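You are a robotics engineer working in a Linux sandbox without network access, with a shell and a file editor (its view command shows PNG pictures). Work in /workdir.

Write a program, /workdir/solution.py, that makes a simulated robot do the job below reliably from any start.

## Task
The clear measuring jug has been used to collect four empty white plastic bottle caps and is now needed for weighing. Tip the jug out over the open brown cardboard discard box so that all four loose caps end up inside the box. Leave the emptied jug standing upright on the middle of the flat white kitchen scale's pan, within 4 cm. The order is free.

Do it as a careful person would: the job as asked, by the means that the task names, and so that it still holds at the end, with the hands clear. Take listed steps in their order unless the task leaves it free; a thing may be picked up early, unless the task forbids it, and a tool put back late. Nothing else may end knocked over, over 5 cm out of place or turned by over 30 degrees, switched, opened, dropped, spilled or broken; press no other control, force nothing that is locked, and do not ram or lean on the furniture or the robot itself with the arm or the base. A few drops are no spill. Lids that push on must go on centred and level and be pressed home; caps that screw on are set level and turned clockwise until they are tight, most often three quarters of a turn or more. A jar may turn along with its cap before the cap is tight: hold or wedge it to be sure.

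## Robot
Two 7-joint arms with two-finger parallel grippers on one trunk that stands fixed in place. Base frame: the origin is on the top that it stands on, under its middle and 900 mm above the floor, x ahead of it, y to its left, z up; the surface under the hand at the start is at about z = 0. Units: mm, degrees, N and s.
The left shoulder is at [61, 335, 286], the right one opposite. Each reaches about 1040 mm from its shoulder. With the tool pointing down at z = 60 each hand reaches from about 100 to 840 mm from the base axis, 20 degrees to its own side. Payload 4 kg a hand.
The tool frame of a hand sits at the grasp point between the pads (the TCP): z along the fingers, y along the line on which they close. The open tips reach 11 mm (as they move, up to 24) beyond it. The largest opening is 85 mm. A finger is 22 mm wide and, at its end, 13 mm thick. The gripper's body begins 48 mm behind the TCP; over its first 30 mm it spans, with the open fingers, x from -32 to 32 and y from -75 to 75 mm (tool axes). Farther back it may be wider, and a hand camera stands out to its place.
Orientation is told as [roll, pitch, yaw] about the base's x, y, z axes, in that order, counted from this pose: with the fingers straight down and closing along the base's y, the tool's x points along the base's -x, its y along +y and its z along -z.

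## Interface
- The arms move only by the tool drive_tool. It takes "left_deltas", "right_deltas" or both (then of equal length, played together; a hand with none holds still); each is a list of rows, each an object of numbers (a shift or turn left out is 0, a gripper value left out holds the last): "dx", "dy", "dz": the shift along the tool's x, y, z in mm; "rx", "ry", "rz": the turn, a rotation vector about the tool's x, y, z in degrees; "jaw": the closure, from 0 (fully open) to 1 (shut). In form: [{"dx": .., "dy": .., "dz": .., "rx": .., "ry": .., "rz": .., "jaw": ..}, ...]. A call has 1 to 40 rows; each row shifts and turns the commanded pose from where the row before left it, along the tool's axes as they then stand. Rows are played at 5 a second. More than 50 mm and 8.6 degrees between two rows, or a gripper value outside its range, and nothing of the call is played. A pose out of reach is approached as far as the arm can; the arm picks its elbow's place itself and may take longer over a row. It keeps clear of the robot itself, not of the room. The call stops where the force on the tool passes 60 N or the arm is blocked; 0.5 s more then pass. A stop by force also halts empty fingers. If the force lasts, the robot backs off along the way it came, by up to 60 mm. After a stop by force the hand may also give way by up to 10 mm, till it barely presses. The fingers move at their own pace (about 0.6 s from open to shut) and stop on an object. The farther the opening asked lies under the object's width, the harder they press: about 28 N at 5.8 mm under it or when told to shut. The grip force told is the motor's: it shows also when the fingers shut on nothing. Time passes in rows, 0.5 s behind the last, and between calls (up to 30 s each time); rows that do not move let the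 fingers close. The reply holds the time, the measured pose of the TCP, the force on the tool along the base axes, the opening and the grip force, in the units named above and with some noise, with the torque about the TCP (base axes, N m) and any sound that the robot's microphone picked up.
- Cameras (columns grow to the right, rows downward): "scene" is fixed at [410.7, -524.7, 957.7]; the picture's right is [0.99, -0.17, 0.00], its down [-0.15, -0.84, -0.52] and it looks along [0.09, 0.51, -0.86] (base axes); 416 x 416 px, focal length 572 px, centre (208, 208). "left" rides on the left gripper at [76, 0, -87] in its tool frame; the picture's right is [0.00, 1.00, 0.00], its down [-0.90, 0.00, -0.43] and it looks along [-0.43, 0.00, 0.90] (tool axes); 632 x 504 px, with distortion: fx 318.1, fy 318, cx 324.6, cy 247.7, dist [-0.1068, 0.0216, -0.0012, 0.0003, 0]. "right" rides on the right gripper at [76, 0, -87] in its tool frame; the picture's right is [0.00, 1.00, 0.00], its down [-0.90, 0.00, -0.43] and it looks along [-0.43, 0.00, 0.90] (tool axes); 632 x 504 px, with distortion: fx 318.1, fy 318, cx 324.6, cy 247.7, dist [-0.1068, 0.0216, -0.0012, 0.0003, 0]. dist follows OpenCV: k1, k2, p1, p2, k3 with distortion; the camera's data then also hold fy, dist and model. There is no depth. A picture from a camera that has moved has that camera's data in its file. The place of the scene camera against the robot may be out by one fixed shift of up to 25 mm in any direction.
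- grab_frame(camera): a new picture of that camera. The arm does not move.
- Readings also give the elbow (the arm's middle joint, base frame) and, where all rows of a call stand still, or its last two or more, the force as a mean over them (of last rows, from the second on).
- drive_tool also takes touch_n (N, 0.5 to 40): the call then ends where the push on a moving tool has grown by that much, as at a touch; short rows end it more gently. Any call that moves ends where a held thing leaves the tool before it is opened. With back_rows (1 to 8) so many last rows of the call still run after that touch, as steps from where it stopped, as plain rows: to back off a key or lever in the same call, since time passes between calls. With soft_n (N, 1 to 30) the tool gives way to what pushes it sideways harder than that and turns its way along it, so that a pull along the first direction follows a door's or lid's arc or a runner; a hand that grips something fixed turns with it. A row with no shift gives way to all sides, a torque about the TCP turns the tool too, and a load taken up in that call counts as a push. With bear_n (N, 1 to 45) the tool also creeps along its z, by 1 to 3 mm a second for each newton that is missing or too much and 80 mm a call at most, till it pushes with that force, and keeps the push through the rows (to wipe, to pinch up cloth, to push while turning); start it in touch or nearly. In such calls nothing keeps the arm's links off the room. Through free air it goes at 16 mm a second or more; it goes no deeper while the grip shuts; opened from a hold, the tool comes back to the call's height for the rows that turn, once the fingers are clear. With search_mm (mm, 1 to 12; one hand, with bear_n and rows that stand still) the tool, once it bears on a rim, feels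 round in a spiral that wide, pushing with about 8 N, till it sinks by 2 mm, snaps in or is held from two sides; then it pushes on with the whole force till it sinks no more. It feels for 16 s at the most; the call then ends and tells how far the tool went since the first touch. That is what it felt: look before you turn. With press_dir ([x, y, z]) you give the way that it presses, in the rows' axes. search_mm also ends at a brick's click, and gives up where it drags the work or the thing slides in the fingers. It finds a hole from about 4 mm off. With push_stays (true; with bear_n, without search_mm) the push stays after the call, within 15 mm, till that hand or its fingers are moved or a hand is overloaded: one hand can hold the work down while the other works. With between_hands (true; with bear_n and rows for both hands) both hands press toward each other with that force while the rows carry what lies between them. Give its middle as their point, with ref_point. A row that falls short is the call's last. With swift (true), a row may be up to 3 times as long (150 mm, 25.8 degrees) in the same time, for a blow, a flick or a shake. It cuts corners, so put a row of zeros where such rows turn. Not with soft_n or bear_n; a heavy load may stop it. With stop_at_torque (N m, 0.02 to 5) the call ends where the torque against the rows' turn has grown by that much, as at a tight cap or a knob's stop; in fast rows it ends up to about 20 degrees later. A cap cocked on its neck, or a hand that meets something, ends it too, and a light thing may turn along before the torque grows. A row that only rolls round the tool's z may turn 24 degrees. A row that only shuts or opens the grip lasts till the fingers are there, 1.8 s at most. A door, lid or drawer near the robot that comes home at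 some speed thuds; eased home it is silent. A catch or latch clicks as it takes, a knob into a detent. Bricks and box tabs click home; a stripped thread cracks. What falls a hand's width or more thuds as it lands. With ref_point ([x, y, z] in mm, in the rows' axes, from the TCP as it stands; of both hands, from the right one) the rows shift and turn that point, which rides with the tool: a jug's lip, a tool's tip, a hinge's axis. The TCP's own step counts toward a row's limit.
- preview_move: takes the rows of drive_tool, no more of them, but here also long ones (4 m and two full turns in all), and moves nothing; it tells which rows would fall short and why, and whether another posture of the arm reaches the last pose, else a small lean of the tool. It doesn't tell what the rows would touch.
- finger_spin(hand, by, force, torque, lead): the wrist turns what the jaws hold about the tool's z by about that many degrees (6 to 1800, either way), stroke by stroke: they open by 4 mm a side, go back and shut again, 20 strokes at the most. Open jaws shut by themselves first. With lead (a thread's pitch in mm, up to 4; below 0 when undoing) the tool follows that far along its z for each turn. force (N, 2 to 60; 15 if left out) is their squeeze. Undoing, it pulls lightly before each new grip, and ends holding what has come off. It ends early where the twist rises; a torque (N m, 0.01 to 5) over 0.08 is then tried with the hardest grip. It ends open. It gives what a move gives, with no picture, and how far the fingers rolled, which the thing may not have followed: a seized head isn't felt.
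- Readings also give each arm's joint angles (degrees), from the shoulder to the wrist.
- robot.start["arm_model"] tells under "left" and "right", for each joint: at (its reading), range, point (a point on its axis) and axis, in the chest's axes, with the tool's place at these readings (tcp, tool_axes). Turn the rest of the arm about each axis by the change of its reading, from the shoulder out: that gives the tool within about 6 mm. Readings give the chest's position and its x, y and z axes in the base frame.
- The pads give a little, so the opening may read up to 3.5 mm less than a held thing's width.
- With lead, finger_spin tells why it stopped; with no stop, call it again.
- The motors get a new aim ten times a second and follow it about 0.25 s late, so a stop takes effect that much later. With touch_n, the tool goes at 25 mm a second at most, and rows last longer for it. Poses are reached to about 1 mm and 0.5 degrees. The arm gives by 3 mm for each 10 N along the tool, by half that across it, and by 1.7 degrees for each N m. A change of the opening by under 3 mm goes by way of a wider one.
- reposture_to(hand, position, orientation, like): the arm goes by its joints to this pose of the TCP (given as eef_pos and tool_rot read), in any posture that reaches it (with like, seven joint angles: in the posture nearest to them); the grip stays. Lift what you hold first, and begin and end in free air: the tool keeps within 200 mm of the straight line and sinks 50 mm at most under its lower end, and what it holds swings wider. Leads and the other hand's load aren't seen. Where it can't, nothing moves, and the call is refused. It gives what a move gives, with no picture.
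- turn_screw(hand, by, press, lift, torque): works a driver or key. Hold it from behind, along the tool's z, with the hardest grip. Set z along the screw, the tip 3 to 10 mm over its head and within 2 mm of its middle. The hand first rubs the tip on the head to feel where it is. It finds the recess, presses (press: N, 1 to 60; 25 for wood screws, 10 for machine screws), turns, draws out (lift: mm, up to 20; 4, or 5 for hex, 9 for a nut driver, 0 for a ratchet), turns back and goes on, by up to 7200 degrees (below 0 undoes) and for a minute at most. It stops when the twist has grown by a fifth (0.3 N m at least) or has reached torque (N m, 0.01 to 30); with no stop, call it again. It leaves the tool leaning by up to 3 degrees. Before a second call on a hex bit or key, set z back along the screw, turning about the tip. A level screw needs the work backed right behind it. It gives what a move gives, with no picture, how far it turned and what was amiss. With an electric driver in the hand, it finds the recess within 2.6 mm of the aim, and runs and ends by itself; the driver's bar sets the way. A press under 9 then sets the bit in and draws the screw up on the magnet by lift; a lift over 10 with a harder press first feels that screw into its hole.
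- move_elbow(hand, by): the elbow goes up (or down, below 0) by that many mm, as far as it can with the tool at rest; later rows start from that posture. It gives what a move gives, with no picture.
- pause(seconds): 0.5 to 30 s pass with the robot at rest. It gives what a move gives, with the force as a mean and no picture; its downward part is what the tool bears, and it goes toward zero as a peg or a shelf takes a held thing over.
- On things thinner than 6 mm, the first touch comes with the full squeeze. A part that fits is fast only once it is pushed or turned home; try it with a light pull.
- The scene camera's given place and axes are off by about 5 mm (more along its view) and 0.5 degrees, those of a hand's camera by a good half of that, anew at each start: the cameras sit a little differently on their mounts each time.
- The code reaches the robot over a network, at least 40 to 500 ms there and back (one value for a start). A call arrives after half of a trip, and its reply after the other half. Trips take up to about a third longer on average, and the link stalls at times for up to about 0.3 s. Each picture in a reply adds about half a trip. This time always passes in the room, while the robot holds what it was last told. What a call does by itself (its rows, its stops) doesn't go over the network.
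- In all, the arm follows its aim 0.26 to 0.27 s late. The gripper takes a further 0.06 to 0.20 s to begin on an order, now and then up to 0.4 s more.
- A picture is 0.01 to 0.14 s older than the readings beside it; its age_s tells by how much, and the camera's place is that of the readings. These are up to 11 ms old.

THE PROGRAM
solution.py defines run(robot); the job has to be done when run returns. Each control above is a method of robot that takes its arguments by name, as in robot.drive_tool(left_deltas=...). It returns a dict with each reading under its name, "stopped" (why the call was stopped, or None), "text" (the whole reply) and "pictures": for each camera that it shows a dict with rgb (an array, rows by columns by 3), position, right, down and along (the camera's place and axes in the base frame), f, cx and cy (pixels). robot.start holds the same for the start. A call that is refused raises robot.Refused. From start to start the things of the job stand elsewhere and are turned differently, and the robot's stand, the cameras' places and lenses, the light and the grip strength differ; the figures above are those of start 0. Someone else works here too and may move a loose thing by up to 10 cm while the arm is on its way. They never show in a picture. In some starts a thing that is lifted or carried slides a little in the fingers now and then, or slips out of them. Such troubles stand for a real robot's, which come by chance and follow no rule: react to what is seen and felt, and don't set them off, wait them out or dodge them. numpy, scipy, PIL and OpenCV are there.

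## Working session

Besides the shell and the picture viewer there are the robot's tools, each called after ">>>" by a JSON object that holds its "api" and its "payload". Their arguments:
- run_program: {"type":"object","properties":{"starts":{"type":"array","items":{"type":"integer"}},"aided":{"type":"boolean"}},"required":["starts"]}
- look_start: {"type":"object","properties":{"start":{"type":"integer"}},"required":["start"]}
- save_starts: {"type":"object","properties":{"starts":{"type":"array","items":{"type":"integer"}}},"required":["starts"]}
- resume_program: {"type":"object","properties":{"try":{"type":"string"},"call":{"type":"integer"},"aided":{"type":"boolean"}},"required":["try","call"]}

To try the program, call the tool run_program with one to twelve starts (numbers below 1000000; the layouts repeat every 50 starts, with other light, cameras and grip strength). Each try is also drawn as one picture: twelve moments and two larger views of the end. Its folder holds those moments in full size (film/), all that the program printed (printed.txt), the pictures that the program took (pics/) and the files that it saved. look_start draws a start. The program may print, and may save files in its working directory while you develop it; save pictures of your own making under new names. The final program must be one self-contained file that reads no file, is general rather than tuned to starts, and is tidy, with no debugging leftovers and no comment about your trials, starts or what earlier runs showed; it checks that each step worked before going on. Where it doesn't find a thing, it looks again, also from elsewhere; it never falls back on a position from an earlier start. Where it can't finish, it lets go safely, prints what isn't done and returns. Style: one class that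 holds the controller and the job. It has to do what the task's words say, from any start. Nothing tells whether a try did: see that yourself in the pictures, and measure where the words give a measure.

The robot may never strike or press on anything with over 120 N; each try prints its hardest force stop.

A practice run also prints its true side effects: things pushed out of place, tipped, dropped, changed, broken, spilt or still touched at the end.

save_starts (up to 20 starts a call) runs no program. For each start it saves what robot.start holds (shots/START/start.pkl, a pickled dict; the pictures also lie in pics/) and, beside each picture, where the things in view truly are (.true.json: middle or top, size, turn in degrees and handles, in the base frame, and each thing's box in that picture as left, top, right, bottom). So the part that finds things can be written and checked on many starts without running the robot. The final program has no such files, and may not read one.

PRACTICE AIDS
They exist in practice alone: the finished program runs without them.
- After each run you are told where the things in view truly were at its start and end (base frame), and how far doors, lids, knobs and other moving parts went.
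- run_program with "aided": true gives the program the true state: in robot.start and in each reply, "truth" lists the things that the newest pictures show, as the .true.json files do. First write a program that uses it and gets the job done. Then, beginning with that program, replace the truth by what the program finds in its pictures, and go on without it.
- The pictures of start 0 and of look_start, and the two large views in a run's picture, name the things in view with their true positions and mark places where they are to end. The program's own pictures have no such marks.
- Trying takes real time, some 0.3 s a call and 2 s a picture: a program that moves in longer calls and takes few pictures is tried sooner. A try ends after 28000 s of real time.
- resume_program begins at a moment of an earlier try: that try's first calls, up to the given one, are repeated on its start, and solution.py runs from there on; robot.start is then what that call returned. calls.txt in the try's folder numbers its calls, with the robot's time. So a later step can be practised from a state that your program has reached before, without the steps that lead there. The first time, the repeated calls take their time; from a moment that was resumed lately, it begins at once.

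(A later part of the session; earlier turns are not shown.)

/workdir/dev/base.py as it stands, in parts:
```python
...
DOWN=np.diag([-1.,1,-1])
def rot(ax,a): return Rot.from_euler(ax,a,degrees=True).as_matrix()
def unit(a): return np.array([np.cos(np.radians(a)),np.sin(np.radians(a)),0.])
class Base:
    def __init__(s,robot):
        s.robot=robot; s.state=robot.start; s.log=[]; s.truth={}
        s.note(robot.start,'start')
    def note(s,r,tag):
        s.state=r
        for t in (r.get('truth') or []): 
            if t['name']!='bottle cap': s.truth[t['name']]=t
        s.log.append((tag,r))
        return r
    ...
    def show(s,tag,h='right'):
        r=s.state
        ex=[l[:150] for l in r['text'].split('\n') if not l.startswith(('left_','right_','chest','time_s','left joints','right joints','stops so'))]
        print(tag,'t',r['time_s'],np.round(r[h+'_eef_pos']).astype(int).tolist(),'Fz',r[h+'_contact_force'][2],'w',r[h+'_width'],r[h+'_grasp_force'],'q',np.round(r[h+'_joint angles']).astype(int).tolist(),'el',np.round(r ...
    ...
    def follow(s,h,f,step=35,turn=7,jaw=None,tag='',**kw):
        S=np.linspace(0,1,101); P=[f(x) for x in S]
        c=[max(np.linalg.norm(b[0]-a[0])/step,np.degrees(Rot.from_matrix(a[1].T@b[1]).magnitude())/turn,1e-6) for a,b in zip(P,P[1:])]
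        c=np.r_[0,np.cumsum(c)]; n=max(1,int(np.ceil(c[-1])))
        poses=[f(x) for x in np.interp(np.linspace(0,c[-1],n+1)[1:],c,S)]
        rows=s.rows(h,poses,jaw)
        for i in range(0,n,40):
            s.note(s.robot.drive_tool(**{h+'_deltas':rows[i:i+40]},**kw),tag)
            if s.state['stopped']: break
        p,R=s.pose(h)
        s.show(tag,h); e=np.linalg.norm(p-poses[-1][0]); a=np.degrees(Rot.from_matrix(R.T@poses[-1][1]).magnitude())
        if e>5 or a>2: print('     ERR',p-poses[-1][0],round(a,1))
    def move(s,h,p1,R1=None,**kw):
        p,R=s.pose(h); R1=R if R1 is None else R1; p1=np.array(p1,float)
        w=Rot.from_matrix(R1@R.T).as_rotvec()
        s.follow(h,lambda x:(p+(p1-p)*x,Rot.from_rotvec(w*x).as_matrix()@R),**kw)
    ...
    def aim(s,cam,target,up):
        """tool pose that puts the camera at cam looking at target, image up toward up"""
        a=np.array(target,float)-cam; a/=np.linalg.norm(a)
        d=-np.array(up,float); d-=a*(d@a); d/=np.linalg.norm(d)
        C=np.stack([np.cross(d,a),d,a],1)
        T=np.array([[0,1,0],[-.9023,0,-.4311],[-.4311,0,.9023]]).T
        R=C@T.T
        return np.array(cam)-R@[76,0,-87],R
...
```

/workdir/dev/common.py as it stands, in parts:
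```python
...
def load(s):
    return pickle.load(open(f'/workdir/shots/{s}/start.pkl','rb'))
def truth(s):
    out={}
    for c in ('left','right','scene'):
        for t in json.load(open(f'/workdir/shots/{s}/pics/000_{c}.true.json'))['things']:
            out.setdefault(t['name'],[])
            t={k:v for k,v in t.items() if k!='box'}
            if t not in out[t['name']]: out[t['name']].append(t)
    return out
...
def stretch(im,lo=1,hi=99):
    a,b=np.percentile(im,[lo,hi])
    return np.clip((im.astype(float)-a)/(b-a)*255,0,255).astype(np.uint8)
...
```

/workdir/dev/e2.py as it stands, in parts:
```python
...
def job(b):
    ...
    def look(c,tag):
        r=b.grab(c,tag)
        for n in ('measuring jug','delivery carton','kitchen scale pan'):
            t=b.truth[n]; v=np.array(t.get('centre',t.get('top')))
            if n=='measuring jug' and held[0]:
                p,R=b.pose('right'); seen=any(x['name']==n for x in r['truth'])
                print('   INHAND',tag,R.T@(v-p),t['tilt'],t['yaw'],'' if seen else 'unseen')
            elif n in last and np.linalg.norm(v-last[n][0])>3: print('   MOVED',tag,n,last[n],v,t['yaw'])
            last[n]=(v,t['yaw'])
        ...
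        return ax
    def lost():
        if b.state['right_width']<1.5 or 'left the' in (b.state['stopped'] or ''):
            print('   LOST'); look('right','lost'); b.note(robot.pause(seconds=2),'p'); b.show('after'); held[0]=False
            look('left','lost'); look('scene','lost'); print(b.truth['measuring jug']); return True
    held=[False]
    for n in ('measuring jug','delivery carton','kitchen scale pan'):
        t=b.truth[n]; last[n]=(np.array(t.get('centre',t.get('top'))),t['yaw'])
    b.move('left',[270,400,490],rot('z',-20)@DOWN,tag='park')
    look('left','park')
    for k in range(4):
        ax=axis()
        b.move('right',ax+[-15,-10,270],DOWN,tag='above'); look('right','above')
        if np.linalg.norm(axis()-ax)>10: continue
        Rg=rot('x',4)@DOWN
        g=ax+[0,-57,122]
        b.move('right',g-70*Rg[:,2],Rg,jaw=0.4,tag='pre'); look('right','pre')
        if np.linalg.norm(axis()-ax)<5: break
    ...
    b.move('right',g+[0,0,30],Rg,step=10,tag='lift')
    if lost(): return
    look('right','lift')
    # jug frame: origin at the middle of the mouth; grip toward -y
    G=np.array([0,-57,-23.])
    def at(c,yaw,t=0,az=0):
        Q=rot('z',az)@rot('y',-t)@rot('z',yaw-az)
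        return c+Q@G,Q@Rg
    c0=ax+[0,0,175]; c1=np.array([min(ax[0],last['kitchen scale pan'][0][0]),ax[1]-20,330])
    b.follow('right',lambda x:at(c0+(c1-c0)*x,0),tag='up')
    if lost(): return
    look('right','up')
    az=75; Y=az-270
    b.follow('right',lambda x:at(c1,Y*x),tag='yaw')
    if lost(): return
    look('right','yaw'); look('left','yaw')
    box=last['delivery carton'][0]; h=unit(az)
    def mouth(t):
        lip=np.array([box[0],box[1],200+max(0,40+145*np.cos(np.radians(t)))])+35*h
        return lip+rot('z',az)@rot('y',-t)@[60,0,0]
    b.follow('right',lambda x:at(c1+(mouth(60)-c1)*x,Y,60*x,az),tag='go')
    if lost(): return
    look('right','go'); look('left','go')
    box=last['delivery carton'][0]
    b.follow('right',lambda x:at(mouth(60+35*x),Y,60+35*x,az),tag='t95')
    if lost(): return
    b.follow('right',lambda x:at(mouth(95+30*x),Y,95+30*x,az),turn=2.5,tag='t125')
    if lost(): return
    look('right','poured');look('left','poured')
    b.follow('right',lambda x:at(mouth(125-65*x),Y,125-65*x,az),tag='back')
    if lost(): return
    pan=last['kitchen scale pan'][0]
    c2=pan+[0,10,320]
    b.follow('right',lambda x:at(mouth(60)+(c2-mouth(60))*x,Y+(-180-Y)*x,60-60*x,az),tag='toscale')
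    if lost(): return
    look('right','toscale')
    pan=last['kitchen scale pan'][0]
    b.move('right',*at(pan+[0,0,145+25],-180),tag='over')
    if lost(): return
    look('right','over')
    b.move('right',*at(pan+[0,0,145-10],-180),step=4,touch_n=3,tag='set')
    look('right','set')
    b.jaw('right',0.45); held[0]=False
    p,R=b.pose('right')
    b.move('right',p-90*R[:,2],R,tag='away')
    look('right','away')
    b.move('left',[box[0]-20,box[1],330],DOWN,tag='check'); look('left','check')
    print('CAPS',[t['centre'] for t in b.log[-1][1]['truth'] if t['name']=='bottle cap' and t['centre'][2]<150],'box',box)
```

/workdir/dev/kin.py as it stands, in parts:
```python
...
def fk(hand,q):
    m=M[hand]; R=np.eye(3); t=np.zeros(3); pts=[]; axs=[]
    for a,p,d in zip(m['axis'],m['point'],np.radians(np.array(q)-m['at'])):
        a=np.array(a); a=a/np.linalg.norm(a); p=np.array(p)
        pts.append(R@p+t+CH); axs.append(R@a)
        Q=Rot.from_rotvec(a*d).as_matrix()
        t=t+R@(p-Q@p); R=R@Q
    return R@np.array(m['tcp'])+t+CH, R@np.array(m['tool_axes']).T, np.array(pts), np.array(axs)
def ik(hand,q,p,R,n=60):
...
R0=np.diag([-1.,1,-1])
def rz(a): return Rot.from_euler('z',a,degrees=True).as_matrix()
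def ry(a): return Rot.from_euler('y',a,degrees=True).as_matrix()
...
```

```bash
cd /workdir; python3 - <<'E'
s=open('dev/base.py').read()
s=s.replace("class Base:","""import builtins
_f=open('trace.txt','w')
def print(*a): builtins.print(*a,file=_f,flush=True)
def say(*a): builtins.print(*a); print(*a)
class Base:""")
s=s.replace("            if s.state['stopped']: break","            if s.state['stopped']:\n                if 'touch_n' not in kw: say('STOP',tag,s.state['stopped'][:200])\n                break")
open('dev/base.py','w').write(s)
s=open('dev/e2.py').read()
s=s.replace("print('   MOVED'","say('   MOVED'").replace("print('   LOST')","say('   LOST')").replace("print(b.truth['measuring jug'])","say(b.truth['measuring jug'])")
s=s.replace("""    b.move('left',[270,400,490],rot('z',-20)@DOWN,tag='park')
""","""    R=rot('z',-58)@rot('y',-20)@DOWN
    b.note(robot.reposture_to(hand='left',position=[350,400,545],orientation=Rot.from_matrix(R@DOWN).as_euler('xyz',degrees=True).tolist(),like=[-25,5,0,55,-20,100,170]),'park'); b.show('park','left')
""")
s=s.replace("c1=np.array([min(ax[0],last['kitchen scale pan'][0][0]),ax[1]-20,330])","c1=np.array([400,-40,335.])")
s=s.replace("b.follow('right',lambda x:at(c0+(c1-c0)*x,0),tag='up')","b.follow('right',lambda x:at(c0+(c1-c0)*np.array([x*x,x**4,x]),0),tag='up')")
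s=s.replace("az=75;","az=85;")
a=s.index("    b.follow('right',lambda x:at(c1+(mouth(60)"); e=s.index("    look('right','toscale')")
s=s[:a]+'''    b.follow('right',lambda x:at(c1,Y,75*x,az),tag='t75')
    if lost(): return
    look('right','t75'); look('left','t75')
    box=last['delivery carton'][0]
    b.follow('right',lambda x:at(c1+(mouth(75)-c1)*x,Y,75,az),tag='go')
    if lost(): return
    look('left','go')
    box=last['delivery carton'][0]
    b.follow('right',lambda x:at(mouth(75+17*x),Y,75+17*x,az),tag='t92')
    if lost(): return
    b.follow('right',lambda x:at(mouth(92+30*x),Y,92+30*x,az),turn=2,tag='t122')
    if lost(): return
    look('right','poured');look('left','poured')
    b.follow('right',lambda x:at(mouth(122-42*x),Y,122-42*x,az),tag='back')
    if lost(): return
    b.follow('right',lambda x:at(mouth(80)+(c1-mouth(80))*x,Y,80,az),tag='ret')
    if lost(): return
    pan=last['kitchen scale pan'][0]
    c2=pan+[0,40,320]
    b.follow('right',lambda x:at(c1+(c2-c1)*x*x,Y,80-80*x,az),tag='toscale')
    if lost(): return
'''+s[e:]
s=s.replace(",-180)",",Y)")
a=s.index("    b.move('left',[box[0]-20")
s=s[:a]+'''    b.move('left',[box[0]+20,box[1],400],rot('z',-20)@DOWN); b.show('check','left'); look('left','check')
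    print('CAPS',[t['centre'] for t in b.log[-1][1]['truth'] if t['name']=='bottle cap' and t['centre'][2]<150],'box',box)
'''
open('dev/e2.py','w').write(s)
E
cat dev/base.py dev/e2.py > solution.py; cd dev; python3 -c "
from kin import *
np.set_printoptions(precision=0,suppress=True,linewidth=200)
R=rz(-58)@ry(-20)@R0
q,e=ik('left',[-25,5,0,55,-20,100,170],np.array([350,400,545.]),R); print(q,e,fk('left',q)[2][[3,5]])
for s in range(0,40,4): d=load(s); print(d['left_joint angles'],d['right_joint angles'])
"
```

```text
[-35.  -0.  -0.  66. -22. 114. 175.] 1.5449341252849482 [[ 54. 332. 707.]
 [294. 489. 836.]]
[14.3, 2.9, -18.1, 86.5, 0.9, 90.8, 147.6] [34.3, -0.1, 5.7, 77.6, 0.0, 102.5, 151.5]
[81.1, -7.9, 47.4, 94.1, 5.8, 91.2, 146.2] [40.0, 15.6, -1.8, 59.4, 0.5, 105.0, 138.4]
[22.5, 1.5, -8.1, 80.6, 0.3, 97.9, 149.5] [35.3, 8.9, -1.9, 79.5, 0.3, 91.6, 142.8]
[10.9, 6.6, -26.4, 83.0, 2.9, 91.1, 142.9] [9.4, 7.4, -29.1, 82.3, 3.6, 91.2, 141.7]
[33.0, -1.6, 5.7, 77.4, 0.2, 104.2, 152.8] [17.3, 6.5, -19.4, 82.8, 2.1, 91.1, 143.4]
[9.7, 3.7, -23.9, 85.8, 1.5, 90.8, 146.6] [33.4, 6.4, -1.4, 78.0, 0.2, 95.6, 145.1]
[9.9, 6.8, -27.8, 82.8, 3.1, 91.1, 142.5] [26.6, -2.1, -0.2, 80.7, 0.0, 101.4, 153.2]
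[29.7, -2.1, 2.1, 87.4, 0.1, 94.7, 152.4] [24.5, 22.5, -13.9, 61.7, 5.3, 96.3, 143.2]
[46.4, -4.4, 19.2, 77.2, 1.6, 106.8, 153.2] [35.2, 10.6, -3.9, 77.4, 0.7, 92.0, 141.0]
[35.6, -1.6, 7.9, 78.2, 0.3, 103.4, 152.5] [38.0, 10.5, -0.4, 77.5, 0.1, 92.0, 141.7]
```

```bash
cd /workdir/dev; python3 -c "
from kin import *
import base
np.set_printoptions(precision=0,suppress=True,linewidth=200)
p,R=base.Base.aim(None,np.array([400,400,680.]),[330,270,100],[1,0,0])
print(p,Rot.from_matrix(R@R0).as_euler('xyz',degrees=True))
q,e=ik('left',[-25,5,0,55,-20,100,20],p,R); print(q,e,fk('left',q)[2][[3,5]])
"; cd ..; python3 - <<'E'
s=open('dev/e2.py').read()
s=s.replace("R=rot('z',-58)@rot('y',-20)@DOWN","p,R=b.aim(np.array([400,400,680.]),[330,270,100],[1,0,0])").replace("position=[350,400,545]","position=p.tolist()").replace("like=[-25,5,0,55,-20,100,170]","like=[-28,0,0,60,-20,105,20]")
s=s.replace("b.move('left',[box[0]+20,box[1],400],rot('z',-20)@DOWN)","b.move('left',*b.aim(np.array([box[0],box[1],480.]),[box[0]-60,box[1],0],[1,0,0]))")
open('dev/e2.py','w').write(s)
E
cat dev/base.py dev/e2.py > solution.py
```

```text
[356. 377. 576.] [  13.   18. -176.]
[-28.  -6.   2.  66. -21. 108.  19.] 2.1491228748635544e-06 [[ 16. 313. 704.]
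 [256. 441. 861.]]
```

>>> {"api": "run_program", "payload": {"starts": [3,7,9,11,13,16,30,39], "aided": true}}

```text
start 3: the program ran to its end; ended at 56 s after 39 calls; force stops 0; side effects: none; picture: runs/005_start3/film.png
truly, at the start (base frame, mm): measuring jug middle [370.0, 7.0, 73.0], turned 3.0 degrees; delivery carton middle [432.0, 299.0, 75.0], turned -88.0 degrees; kitchen scale pan top [398.0, -155.0, 18.0], turned -90.0 degrees; bottle cap middle [337.0, -14.0, 12.0], turned 94.0 degrees; bottle cap middle [335.0, 25.0, 12.0], turned 91.0 degrees; bottle cap middle [376.0, -13.0, 12.0], turned 91.0 degrees; bottle cap middle [374.0, 26.0, 12.0], turned 94.0 degrees; bottle cap middle [394.0, -303.0, 190.0], turned -93.0 degrees; bottle cap middle [465.0, -297.0, 190.0], turned -90.0 degrees; bottle cap middle [538.0, -306.0, 190.0], turned -88.0 degrees; bottle cap middle [392.0, -402.0, 190.0], turned -92.0 degrees; green tea bottle middle [394.0, -303.0, 97.0], turned -93.0 degrees; bottle cap middle [465.0, -404.0, 190.0], turned -89.0 degrees; green tea bottle middle [465.0, -297.0, 97.0], turned -90.0 degrees; kitchen scale middle [380.0, -155.0, 9.0], turned -90.0 degrees; bottle cap middle [395.0, 525.0, 196.0], turned -80.0 degrees
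truly, at the end (base frame, mm): measuring jug middle [382.0, -153.0, 91.0], turned 178.0 degrees; delivery carton middle [432.0, 299.0, 75.0], turned -88.0 degrees; kitchen scale pan top [398.0, -155.0, 18.0], turned -90.0 degrees; bottle cap middle [493.0, 206.0, 14.0], turned 105.0 degrees; bottle cap middle [415.0, 234.0, 23.0], turned 87.0 degrees; bottle cap middle [454.0, 239.0, 14.0], turned 21.0 degrees; bottle cap middle [382.0, 241.0, 14.0], turned -149.0 degrees; bottle cap middle [394.0, -303.0, 190.0], turned -93.0 degrees; bottle cap middle [465.0, -297.0, 190.0], turned -90.0 degrees; kitchen scale middle [380.0, -155.0, 9.0], turned -90.0 degrees; green tea bottle middle [394.0, -303.0, 97.0], turned -93.0 degrees; green tea bottle middle [465.0, -297.0, 97.0], turned -90.0 degrees; kitchen scale tare button middle [294.0, -210.0, 19.0], slid to -0.0 (shut 0.0, open 2.0); bottle cap middle [395.0, 525.0, 196.0], turned -80.0 degrees; green tea bottle middle [538.0, -306.0, 97.0], turned -88.0 degrees; bottle cap middle [474.0, 528.0, 196.0], turned -110.0 degrees
truly, parts that move: kitchen scale tare button slides from 0 (shut) to 2 (open) mm: -0 at the start, -0 to -0 on the way, -0 at the end; clear ticket flap turns from 0 (shut) to 105 (open) degrees: -0 at the start, -0 to -0 on the way, -0 at the end; green power key slides from 0 (shut) to 4 (open) mm: -0 at the start, -0 to -0 on the way, -0 at the end

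start 7: the program ran to its end; ended at 58 s after 39 calls; force stops 0; side effects: none; picture: runs/005_start7/film.png
truly, at the start (base frame, mm): measuring jug middle [435.0, -15.0, 73.0], turned 180.0 degrees; delivery carton middle [408.0, 238.0, 75.0], turned -118.0 degrees; kitchen scale pan top [448.0, -205.0, 18.0], turned -90.0 degrees; bottle cap middle [469.0, 5.0, 12.0], turned -89.0 degrees; bottle cap middle [469.0, -35.0, 12.0], turned -92.0 degrees; bottle cap middle [430.0, 4.0, 12.0], turned -92.0 degrees; bottle cap middle [430.0, -35.0, 12.0], turned -89.0 degrees; bottle cap middle [444.0, -353.0, 190.0], turned -93.0 degrees; bottle cap middle [515.0, -347.0, 190.0], turned -90.0 degrees; bottle cap middle [445.0, 475.0, 196.0], turned -80.0 degrees; bottle cap middle [588.0, -356.0, 190.0], turned -88.0 degrees; bottle cap middle [442.0, -452.0, 190.0], turned -92.0 degrees; green tea bottle middle [444.0, -353.0, 97.0], turned -93.0 degrees; kitchen scale middle [430.0, -205.0, 9.0], turned -90.0 degrees; kitchen scale tare button middle [344.0, -260.0, 19.0], slid to -0.0 (shut 0.0, open 2.0); bottle cap middle [524.0, 478.0, 196.0], turned -110.0 degrees
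truly, at the end (base frame, mm): measuring jug middle [451.0, -204.0, 91.0], turned 2.0 degrees; delivery carton middle [408.0, 238.0, 75.0], turned -118.0 degrees; kitchen scale pan top [448.0, -205.0, 18.0], turned -90.0 degrees; bottle cap middle [343.0, 168.0, 14.0], turned 179.0 degrees; bottle cap middle [334.0, 220.0, 14.0], turned 21.0 degrees; bottle cap middle [416.0, 190.0, 14.0], turned -144.0 degrees; bottle cap middle [419.0, 139.0, 14.0], turned -66.0 degrees; bottle cap middle [444.0, -353.0, 190.0], turned -93.0 degrees; kitchen scale middle [430.0, -205.0, 9.0], turned -90.0 degrees; green tea bottle middle [444.0, -353.0, 97.0], turned -93.0 degrees; green tea bottle middle [515.0, -347.0, 97.0], turned -90.0 degrees; kitchen scale tare button middle [344.0, -260.0, 19.0], slid to -0.0 (shut 0.0, open 2.0); green tea bottle middle [588.0, -356.0, 97.0], turned -88.0 degrees; bottle cap middle [445.0, 475.0, 196.0], turned -80.0 degrees; price ticket middle [270.0, -188.0, -25.0], turned -90.0 degrees; bottle cap middle [524.0, 478.0, 196.0], turned -110.0 degrees
truly, parts that move: kitchen scale tare button slides from 0 (shut) to 2 (open) mm: -0 at the start, -0 to -0 on the way, -0 at the end; green power key slides from 0 (shut) to 4 (open) mm: -0 at the start, -0 to -0 on the way, -0 at the end; clear ticket flap turns from 0 (shut) to 105 (open) degrees: -0 at the start, -0 to -0 on the way, -0 at the end
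   MOVED away measuring jug (array([ 460., -203.,   94.]), 6.0) [ 451. -204.   91.] 2.0

start 9: the program ran to its end; ended at 60 s after 39 calls; force stops 0; side effects: none; picture: runs/005_start9/film.png
truly, at the start (base frame, mm): measuring jug middle [413.0, -65.0, 73.0], turned 3.0 degrees; delivery carton middle [536.0, 209.0, 75.0], turned 171.0 degrees; kitchen scale pan top [498.0, -255.0, 18.0], turned -90.0 degrees; bottle cap middle [380.0, -87.0, 12.0], turned 94.0 degrees; bottle cap middle [378.0, -47.0, 12.0], turned 91.0 degrees; bottle cap middle [419.0, -85.0, 12.0], turned 91.0 degrees; bottle cap middle [417.0, -46.0, 12.0], turned 94.0 degrees; bottle cap middle [494.0, -403.0, 190.0], turned -93.0 degrees; bottle cap middle [495.0, 425.0, 196.0], turned -80.0 degrees; clear ticket flap middle [283.0, 45.0, -3.0], turned to -0.0 degrees (shut 0.0, open 105.0); bottle cap middle [574.0, 428.0, 196.0], turned -110.0 degrees; price ticket middle [320.0, 27.0, -25.0], turned -90.0 degrees
truly, at the end (base frame, mm): measuring jug middle [485.0, -251.0, 91.0], turned 178.0 degrees; delivery carton middle [536.0, 209.0, 75.0], turned 171.0 degrees; kitchen scale pan top [498.0, -255.0, 18.0], turned -90.0 degrees; bottle cap middle [549.0, 144.0, 14.0], turned -150.0 degrees; bottle cap middle [593.0, 140.0, 14.0], turned -18.0 degrees; bottle cap middle [631.0, 163.0, 14.0], turned -133.0 degrees; bottle cap middle [446.0, 234.0, 14.0], turned -22.0 degrees; bottle cap middle [494.0, -403.0, 190.0], turned -93.0 degrees; kitchen scale middle [480.0, -255.0, 9.0], turned -90.0 degrees; green tea bottle middle [494.0, -403.0, 97.0], turned -93.0 degrees; green tea bottle middle [565.0, -397.0, 97.0], turned -90.0 degrees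; kitchen scale tare button middle [394.0, -310.0, 19.0], slid to -0.0 (shut 0.0, open 2.0); bottle cap middle [495.0, 425.0, 196.0], turned -80.0 degrees; bottle cap middle [574.0, 428.0, 196.0], turned -110.0 degrees; green tea bottle middle [638.0, -406.0, 97.0], turned -88.0 degrees; price ticket middle [320.0, -238.0, -25.0], turned -90.0 degrees
truly, parts that move: clear ticket flap turns from 0 (shut) to 105 (open) degrees: -0 at the start, -0 to -0 on the way, -0 at the end; green power key slides from 0 (shut) to 4 (open) mm: -0 at the start, -0 to -0 on the way, -0 at the end; kitchen scale tare button slides from 0 (shut) to 2 (open) mm: -0 at the start, -0 to -0 on the way, -0 at the end

start 11: the program ran to its end; ended at 74 s after 39 calls; force stops 0; side effects: none; picture: runs/005_start11/film.png
truly, at the start (base frame, mm): measuring jug middle [324.0, -8.0, 73.0], turned 154.0 degrees; delivery carton middle [357.0, 262.0, 75.0], turned 95.0 degrees; kitchen scale pan top [398.0, -205.0, 18.0], turned -90.0 degrees; bottle cap middle [363.0, -5.0, 12.0], turned -114.0 degrees; bottle cap middle [346.0, -40.0, 12.0], turned -117.0 degrees; bottle cap middle [328.0, 12.0, 12.0], turned -117.0 degrees; bottle cap middle [311.0, -23.0, 12.0], turned -115.0 degrees; bottle cap middle [394.0, -353.0, 190.0], turned -93.0 degrees; bottle cap middle [465.0, -347.0, 190.0], turned -90.0 degrees; bottle cap middle [538.0, -356.0, 190.0], turned -88.0 degrees; bottle cap middle [395.0, 475.0, 196.0], turned -80.0 degrees; bottle cap middle [392.0, -452.0, 190.0], turned -92.0 degrees; bottle cap middle [465.0, -454.0, 190.0], turned -89.0 degrees; bottle cap middle [474.0, 478.0, 196.0], turned -110.0 degrees; green tea bottle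 middle [394.0, -353.0, 97.0], turned -93.0 degrees; green tea bottle middle [465.0, -347.0, 97.0], turned -90.0 degrees
truly, at the end (base frame, mm): measuring jug middle [411.0, -212.0, 91.0], turned -32.0 degrees; delivery carton middle [357.0, 262.0, 75.0], turned 95.0 degrees; kitchen scale pan top [398.0, -205.0, 18.0], turned -90.0 degrees; bottle cap middle [396.0, 193.0, 14.0], turned 164.0 degrees; bottle cap middle [363.0, 160.0, 23.0], turned 148.0 degrees; bottle cap middle [340.0, 185.0, 34.0], turned 27.0 degrees; bottle cap middle [339.0, 186.0, 14.0], turned -165.0 degrees; bottle cap middle [394.0, -353.0, 190.0], turned -93.0 degrees; kitchen scale middle [380.0, -205.0, 9.0], turned -90.0 degrees; green tea bottle middle [394.0, -353.0, 97.0], turned -93.0 degrees; green tea bottle middle [465.0, -347.0, 97.0], turned -90.0 degrees; kitchen scale tare button middle [294.0, -260.0, 19.0], slid to -0.0 (shut 0.0, open 2.0); bottle cap middle [395.0, 475.0, 196.0], turned -80.0 degrees; green tea bottle middle [538.0, -356.0, 97.0], turned -88.0 degrees; price ticket middle [220.0, -188.0, -25.0], turned -90.0 degrees; bottle cap middle [474.0, 478.0, 196.0], turned -110.0 degrees
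truly, parts that move: green power key slides from 0 (shut) to 4 (open) mm: -0 at the start, -0 to -0 on the way, -0 at the end; clear ticket flap turns from 0 (shut) to 105 (open) degrees: -0 at the start, -0 to -0 on the way, -0 at the end; kitchen scale tare button slides from 0 (shut) to 2 (open) mm: -0 at the start, -0 to -0 on the way, -0 at the end

start 13: the program ran to its end; ended at 51 s after 39 calls; force stops 0; side effects: none; picture: runs/005_start13/film.png
truly, at the start (base frame, mm): measuring jug middle [472.0, -51.0, 73.0], turned 23.0 degrees; delivery carton middle [362.0, 214.0, 75.0], turned 12.0 degrees; kitchen scale pan top [398.0, -255.0, 18.0], turned -90.0 degrees; bottle cap middle [449.0, -83.0, 12.0], turned 114.0 degrees; bottle cap middle [433.0, -47.0, 12.0], turned 111.0 degrees; bottle cap middle [485.0, -67.0, 12.0], turned 111.0 degrees; bottle cap middle [469.0, -31.0, 12.0], turned 114.0 degrees; bottle cap middle [394.0, -403.0, 190.0], turned -93.0 degrees; bottle cap middle [465.0, -397.0, 190.0], turned -90.0 degrees; bottle cap middle [538.0, -406.0, 190.0], turned -88.0 degrees; bottle cap middle [395.0, 425.0, 196.0], turned -80.0 degrees; kitchen scale middle [380.0, -255.0, 9.0], turned -90.0 degrees; bottle cap middle [474.0, 428.0, 196.0], turned -110.0 degrees; green tea bottle middle [394.0, -403.0, 97.0], turned -93.0 degrees; bottle cap middle [392.0, -502.0, 190.0], turned -92.0 degrees; kitchen scale tare button middle [294.0, -310.0, 19.0], slid to -0.0 (shut 0.0, open 2.0)
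truly, at the end (base frame, mm): measuring jug middle [384.0, -259.0, 91.0], turned -159.0 degrees; delivery carton middle [362.0, 214.0, 75.0], turned 12.0 degrees; kitchen scale pan top [398.0, -255.0, 18.0], turned -90.0 degrees; bottle cap middle [333.0, 178.0, 14.0], turned -17.0 degrees; bottle cap middle [307.0, 144.0, 25.0], turned -103.0 degrees; bottle cap middle [392.0, 274.0, 25.0], turned 156.0 degrees; bottle cap middle [394.0, 184.0, 14.0], turned 6.0 degrees; bottle cap middle [394.0, -403.0, 190.0], turned -93.0 degrees; bottle cap middle [465.0, -397.0, 190.0], turned -90.0 degrees; kitchen scale middle [380.0, -255.0, 9.0], turned -90.0 degrees; green tea bottle middle [394.0, -403.0, 97.0], turned -93.0 degrees; green tea bottle middle [465.0, -397.0, 97.0], turned -90.0 degrees; kitchen scale tare button middle [294.0, -310.0, 19.0], slid to -0.0 (shut 0.0, open 2.0); bottle cap middle [395.0, 425.0, 196.0], turned -80.0 degrees; green tea bottle middle [538.0, -406.0, 97.0], turned -88.0 degrees; bottle cap middle [474.0, 428.0, 196.0], turned -110.0 degrees
truly, parts that move: kitchen scale tare button slides from 0 (shut) to 2 (open) mm: -0 at the start, -0 to -0 on the way, -0 at the end; green power key slides from 0 (shut) to 4 (open) mm: -0 at the start, -0 to -0 on the way, -0 at the end; clear ticket flap turns from 0 (shut) to 105 (open) degrees: -0 at the start, -0 to -0 on the way, -0 at the end

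start 16: the program ran to its end; ended at 55 s after 39 calls; force stops 0; side effects: none; picture: runs/005_start16/film.png
truly, at the start (base frame, mm): measuring jug middle [590.0, 5.0, 73.0], turned -6.0 degrees; delivery carton middle [481.0, 241.0, 75.0], turned 23.0 degrees; kitchen scale pan top [498.0, -205.0, 18.0], turned -90.0 degrees; bottle cap middle [554.0, -10.0, 12.0], turned 85.0 degrees; bottle cap middle [558.0, 29.0, 12.0], turned 82.0 degrees; bottle cap middle [592.0, -15.0, 12.0], turned 82.0 degrees; bottle cap middle [597.0, 24.0, 12.0], turned 85.0 degrees; bottle cap middle [494.0, -353.0, 190.0], turned -93.0 degrees; bottle cap middle [565.0, -347.0, 190.0], turned -90.0 degrees; kitchen scale tare button middle [394.0, -260.0, 19.0], slid to -0.0 (shut 0.0, open 2.0); bottle cap middle [492.0, -452.0, 190.0], turned -92.0 degrees; green tea bottle middle [494.0, -353.0, 97.0], turned -93.0 degrees; kitchen scale middle [480.0, -205.0, 9.0], turned -90.0 degrees; bottle cap middle [638.0, -356.0, 190.0], turned -88.0 degrees; bottle cap middle [495.0, 475.0, 196.0], turned -80.0 degrees; price ticket middle [320.0, -188.0, -25.0], turned -90.0 degrees
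truly, at the end (base frame, mm): measuring jug middle [483.0, -201.0, 91.0], turned 168.0 degrees; delivery carton middle [481.0, 241.0, 75.0], turned 23.0 degrees; kitchen scale pan top [498.0, -205.0, 18.0], turned -90.0 degrees; bottle cap middle [436.0, 250.0, 25.0], turned -69.0 degrees; bottle cap middle [511.0, 192.0, 23.0], turned -87.0 degrees; bottle cap middle [484.0, 180.0, 14.0], turned 10.0 degrees; bottle cap middle [462.0, 179.0, 24.0], turned 6.0 degrees; bottle cap middle [494.0, -353.0, 190.0], turned -93.0 degrees; bottle cap middle [565.0, -347.0, 190.0], turned -90.0 degrees; kitchen scale middle [480.0, -205.0, 9.0], turned -90.0 degrees; bottle cap middle [638.0, -356.0, 190.0], turned -88.0 degrees; green tea bottle middle [494.0, -353.0, 97.0], turned -93.0 degrees; green tea bottle middle [565.0, -347.0, 97.0], turned -90.0 degrees; kitchen scale tare button middle [394.0, -260.0, 19.0], slid to -0.0 (shut 0.0, open 2.0); green tea bottle middle [638.0, -356.0, 97.0], turned -88.0 degrees; bottle cap middle [495.0, 475.0, 196.0], turned -80.0 degrees
truly, parts that move: kitchen scale tare button slides from 0 (shut) to 2 (open) mm: -0 at the start, -0 to -0 on the way, -0 at the end; green power key slides from 0 (shut) to 4 (open) mm: -0 at the start, -0 to -0 on the way, -0 at the end; clear ticket flap turns from 0 (shut) to 105 (open) degrees: -0 at the start, -0 to -0 on the way, -0 at the end

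start 30: the program ran to its end; ended at 69 s after 39 calls; force stops 0; side effects: none; picture: runs/005_start30/film.png
truly, at the start (base frame, mm): measuring jug middle [343.0, 72.0, 73.0], turned 3.0 degrees; delivery carton middle [377.0, 296.0, 75.0], turned 4.0 degrees; kitchen scale pan top [398.0, -155.0, 18.0], turned -90.0 degrees; bottle cap middle [310.0, 50.0, 12.0], turned 95.0 degrees; bottle cap middle [308.0, 89.0, 12.0], turned 91.0 degrees; bottle cap middle [349.0, 53.0, 12.0], turned 91.0 degrees; bottle cap middle [346.0, 92.0, 12.0], turned 94.0 degrees; bottle cap middle [395.0, 525.0, 196.0], turned -80.0 degrees; bottle cap middle [394.0, -303.0, 190.0], turned -93.0 degrees; bottle cap middle [465.0, -297.0, 190.0], turned -90.0 degrees; bottle cap middle [474.0, 528.0, 196.0], turned -110.0 degrees; bottle cap middle [538.0, -306.0, 190.0], turned -88.0 degrees; bottle cap middle [390.0, 612.0, 196.0], turned -95.0 degrees
truly, at the end (base frame, mm): measuring jug middle [383.0, -154.0, 91.0], turned -174.0 degrees; delivery carton middle [377.0, 296.0, 75.0], turned 4.0 degrees; kitchen scale pan top [398.0, -155.0, 18.0], turned -90.0 degrees; bottle cap middle [367.0, 287.0, 25.0], turned 101.0 degrees; bottle cap middle [418.0, 292.0, 14.0], turned -134.0 degrees; bottle cap middle [318.0, 263.0, 14.0], turned -73.0 degrees; bottle cap middle [481.0, 234.0, 25.0], turned -177.0 degrees; kitchen scale middle [380.0, -155.0, 9.0], turned -90.0 degrees; green tea bottle middle [394.0, -303.0, 97.0], turned -93.0 degrees; green tea bottle middle [465.0, -297.0, 97.0], turned -90.0 degrees; kitchen scale tare button middle [294.0, -210.0, 19.0], slid to -0.0 (shut 0.0, open 2.0); bottle cap middle [395.0, 525.0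, 196.0], turned -80.0 degrees; green tea bottle middle [538.0, -306.0, 97.0], turned -88.0 degrees; price ticket middle [220.0, -138.0, -25.0], turned -90.0 degrees; bottle cap middle [474.0, 528.0, 196.0], turned -110.0 degrees; green tea bottle middle [392.0, -402.0, 97.0], turned -92.0 degrees
truly, parts that move: green power key slides from 0 (shut) to 4 (open) mm: -0 at the start, -0 to -0 on the way, -0 at the end; clear ticket flap turns from 0 (shut) to 105 (open) degrees: -0 at the start, -0 to -0 on the way, -0 at the end; kitchen scale tare button slides from 0 (shut) to 2 (open) mm: -0 at the start, -0 to -0 on the way, -0 at the end

start 39: the program ran to its end; ended at 55 s after 39 calls; force stops 0; side effects: none; picture: runs/005_start39/film.png
truly, at the start (base frame, mm): measuring jug middle [485.0, -65.0, 73.0], turned 180.0 degrees; delivery carton middle [501.0, 139.0, 75.0], turned 169.0 degrees; kitchen scale pan top [498.0, -255.0, 18.0], turned -90.0 degrees; bottle cap middle [519.0, -45.0, 12.0], turned -89.0 degrees; bottle cap middle [519.0, -85.0, 12.0], turned -92.0 degrees; bottle cap middle [480.0, -46.0, 12.0], turned -92.0 degrees; bottle cap middle [480.0, -85.0, 12.0], turned -89.0 degrees; bottle cap middle [494.0, -403.0, 190.0], turned -93.0 degrees; bottle cap middle [495.0, 425.0, 196.0], turned -80.0 degrees; bottle cap middle [565.0, -397.0, 190.0], turned -90.0 degrees; bottle cap middle [574.0, 428.0, 196.0], turned -110.0 degrees; kitchen scale tare button middle [394.0, -310.0, 19.0], slid to -0.0 (shut 0.0, open 2.0); clear ticket flap middle [283.0, 45.0, -3.0], turned to -0.0 degrees (shut 0.0, open 105.0); kitchen scale middle [480.0, -255.0, 9.0], turned -90.0 degrees; green tea bottle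 middle [494.0, -403.0, 97.0], turned -93.0 degrees; price ticket middle [320.0, -238.0, -25.0], turned -90.0 degrees
truly, at the end (base frame, mm): measuring jug middle [513.0, -255.0, 91.0], turned -4.0 degrees; delivery carton middle [501.0, 139.0, 75.0], turned 169.0 degrees; kitchen scale pan top [498.0, -255.0, 18.0], turned -90.0 degrees; bottle cap middle [554.0, 104.0, 14.0], turned 102.0 degrees; bottle cap middle [383.0, 110.0, 25.0], turned -101.0 degrees; bottle cap middle [411.0, 94.0, 25.0], turned -50.0 degrees; bottle cap middle [503.0, 73.0, 14.0], turned -165.0 degrees; bottle cap middle [494.0, -403.0, 190.0], turned -93.0 degrees; bottle cap middle [565.0, -397.0, 190.0], turned -90.0 degrees; kitchen scale middle [480.0, -255.0, 9.0], turned -90.0 degrees; bottle cap middle [638.0, -406.0, 190.0], turned -88.0 degrees; green tea bottle middle [494.0, -403.0, 97.0], turned -93.0 degrees; green tea bottle middle [565.0, -397.0, 97.0], turned -90.0 degrees; kitchen scale tare button middle [394.0, -310.0, 19.0], slid to -0.0 (shut 0.0, open 2.0); green tea bottle middle [638.0, -406.0, 97.0], turned -88.0 degrees; price ticket middle [320.0, -238.0, -25.0], turned -90.0 degrees
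truly, parts that move: kitchen scale tare button slides from 0 (shut) to 2 (open) mm: -0 at the start, -0 to -0 on the way, -0 at the end; clear ticket flap turns from 0 (shut) to 105 (open) degrees: -0 at the start, -0 to -0 on the way, -0 at the end; green power key slides from 0 (shut) to 4 (open) mm: -0 at the start, -0 to -0 on the way, -0 at the end
```

```bash
cd /workdir/dev; cat > inh.py <<'E'
import sys,glob,re
from kin import *
np.set_printoptions(precision=0,suppress=True,linewidth=220)
def pose(r,h='right'): return np.array(r[h+'_eef_pos']),Rot.from_euler('xyz',r[h+'_tool_rot'],degrees=True).as_matrix()@R0
for d in sorted(glob.glob(f'../runs/{sys.argv[1]}_*')):
    L=pickle.load(open(d+'/log.pkl','rb')); out=[]; st=None; on=False; prev=None; minel=1e9; minj6=999
    for tag,r in L:
        if 'right_eef_pos' in r:
            st=r; minel=min(minel,r['right_elbow'][2]); minj6=min(minj6,abs(r['right_joint angles'][5]))
        if tag=='shut': on=True
        if tag=='away': on=False
        if on and 'pictures' in r and r['pictures']:
            j=[t for t in r['truth'] if t['name']=='measuring jug']
            if j:
                p,R=pose(st); v=R.T@(np.array(j[0]['centre'])-p)
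                if prev is None or np.linalg.norm(v-prev)>2.2: out.append(f"{tag}@{st['time_s']}{v}w{st['right_width']}"); prev=v
    print(d[8:],'F',L[9][1].get('right_grasp_force'),'el',minel,'j6',minj6,*out)
E
python3 inh.py 005; python3 inh.py 004; grep -v "^   " ../runs/005_start7/trace.txt | cut -c1-170
```

```text
005_start11 F 17.8 el 477.8 j6 31.4 shut@18.4[13. 58. 54.]w4.8
005_start13 F 25.2 el 469.7 j6 27.5 shut@13.6[-13.  59.  53.]w5.3
005_start16 F 25.6 el 449.2 j6 33.6 shut@14.5[-15.  51.  52.]w4.4
005_start3 F 29.4 el 460.7 j6 35.7 shut@14.7[-14.  53.  53.]w4.5
005_start30 F 42.5 el 468.6 j6 34.1 shut@17.4[-15.  53.  53.]w4.7 go@38.6[-16.  56.  53.]w3.9
005_start39 F 22.1 el 443.3 j6 40.9 shut@13.8[15. 52. 52.]w5.3
005_start7 F 25.7 el 475.7 j6 38.8 shut@15.4[15. 51. 53.]w5.1 up@19.3[13. 51. 55.]w4.3 yaw@25.9[11. 50. 56.]w4.4
005_start9 F 20.5 el 449.6 j6 39.0 shut@14.8[-15.  53.  53.]w5.4
004_start1 F 23.0 el 83.8 j6 26.2 shut@9.3[15. 50. 53.]w3.7 poured@30.5[ 9. 51. 55.]w3.4 poured@30.5[14. 39. 58.]w3.4
004_start2 F 18.2 el 250.3 j6 31.4 shut@9.4[-15.  52.  54.]w5.3 poured@26.8[-15.  50.  54.]w5.3
004_start3 F 30.2 el 255.9 j6 34.5 shut@9.3[-15.  53.  52.]w5.3
004_start4 F 39.2 el 265.3 j6 23.5 shut@8.9[14. 52. 54.]w5.1
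004_start5 F 25.8 el 251.3 j6 32.0 shut@10.8[-15.  49.  51.]w3.7 poured@29.2[-14.  52.  51.]w3.6 poured@29.2[-14.  50.  50.]w3.6
004_start6 F 22.6 el 438.6 j6 45.7 shut@10.3[-15.  56.  52.]w3.9 yaw@20.4[-14.  56.  55.]w3.1
park t 7.5 [356, 376, 576] Fz 0.1 w 85.1 0.1 q [-26, -7, 3, 66, -20, 108, 19] el [15, 315, 704]
above t 9.8 [436, -24, 270] Fz 0.7 w 85.1 0.0 q [37, 26, -3, 80, 1, 74, 140] el [210, -226, 664]
pre t 11.5 [450, -78, 193] Fz -0.9 w 51.2 0.1 q [29, 26, -2, 95, -3, 57, 151] el [224, -248, 664]
down t 13.6 [447, -71, 122] Fz 0.3 w 51.2 0.0 q [29, 32, -3, 101, -2, 45, 150] el [254, -225, 643]
jaw t 15.4 [448, -71, 122] Fz -0.1 w 5.1 25.7 q [29, 32, -3, 101, -2, 45, 150] el [254, -225, 643]
[0.02, 0.02, -0.02]
lift t 17.1 [449, -72, 151] Fz -0.7 w 5.1 26.1 q [30, 30, -2, 98, -3, 50, 150] el [241, -233, 650]
up t 19.3 [400, -99, 312] Fz -1.4 w 4.3 25.5 q [28, 13, -4, 91, -3, 74, 149] el [144, -291, 696]
yaw t 25.9 [406, 18, 314] Fz -0.9 w 4.4 24.8 q [58, 28, 21, 70, -7, 87, -44] el [166, -161, 657]
t75 t 29.6 [404, -4, 384] Fz -1.0 w 4.4 24.6 q [21, 12, 18, 121, -84, 73, 40] el [146, -306, 699]
go t 33.0 [417, 324, 382] Fz -1.8 w 3.5 24.0 q [52, 32, 6, 89, -102, 39, 26] el [204, -158, 643]
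t92 t 34.9 [412, 295, 356] Fz -2.0 w 3.5 23.5 q [51, 38, 10, 104, -132, 65, 59] el [231, -131, 616]
t122 t 38.8 [407, 230, 312] Fz -1.6 w 3.5 24.3 q [40, 63, -2, 106, -138, 109, 84] el [353, -91, 476] heard: thud, thud, thud, thud
back t 41.5 [414, 316, 376] Fz -2.1 w 3.5 24.1 q [54, 33, 11, 95, -115, 47, 38] el [200, -149, 637]
ret t 44.3 [404, -8, 388] Fz -1.0 w 3.5 24.2 q [24, 15, 24, 124, -88, 81, 46] el [163, -292, 692]
toscale t 47.5 [453, -109, 316] Fz -1.5 w 3.5 23.9 q [50, 22, 29, 79, -7, 83, -27] el [170, -208, 677]
over t 49.5 [453, -148, 163] Fz -2.0 w 3.5 23.9 q [45, 29, 26, 100, -10, 57, -21] el [209, -190, 654]
set t 52.0 [454, -148, 146] Fz -0.4 w 3.5 23.7 q [44, 30, 25, 101, -11, 54, -20] el [217, -186, 649] stopped in row 7 (right hand): the force on the tool changed by as mu
jaw t 53.6 [454, -148, 146] Fz -0.1 w 47.1 0.0 q [44, 30, 25, 101, -11, 54, -20] el [215, -187, 651]
away t 55.0 [452, -143, 234] Fz 0.3 w 47.1 0.0 q [46, 23, 26, 93, -7, 68, -24] el [182, -209, 669]
 t 57.5 [362, 237, 375] Fz 0.0 w 85.1 0.0 q [-19, -14, -31, 106, -4, 68, -11] el [-43, 299, 691]
check t 57.5 [362, 237, 375] Fz 0.0 w 85.1 0.0 q [-19, -14, -31, 106, -4, 68, -11] el [-43, 299, 691]
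CAPS [[343.0, 168.0, 14.0], [334.0, 220.0, 14.0], [416.0, 190.0, 14.0], [419.0, 139.0, 14.0]] box [408. 238.  75.]
```

```bash
cd /workdir/dev; cat > view.py <<'E'
import sys
from common import *
L=pickle.load(open(f'../runs/{sys.argv[1]}/log.pkl','rb'))
ims=[]
for want in sys.argv[2:]:
    t,c=want.split(':')
    for tag,r in L:
        if tag==t and c in (r.get('pictures') or {}):
            im=stretch(r['pictures'][c]['rgb'],0.5,99.8); im=cv2.resize(im,(474,378),interpolation=cv2.INTER_AREA)
            cv2.putText(im,want,(3,14),0,0.5,(255,0,0),1); ims.append(im)
while len(ims)%3: ims.append(ims[0]*0)
cv2.imwrite('z.png',np.vstack([np.hstack(ims[i:i+3]) for i in range(0,len(ims),3)])[:,:,::-1])
E
python3 view.py 005_start16 park:left above:right pre:right lift:right t75:left poured:right toscale:right away:right check:left
```

```text
(no output)
```

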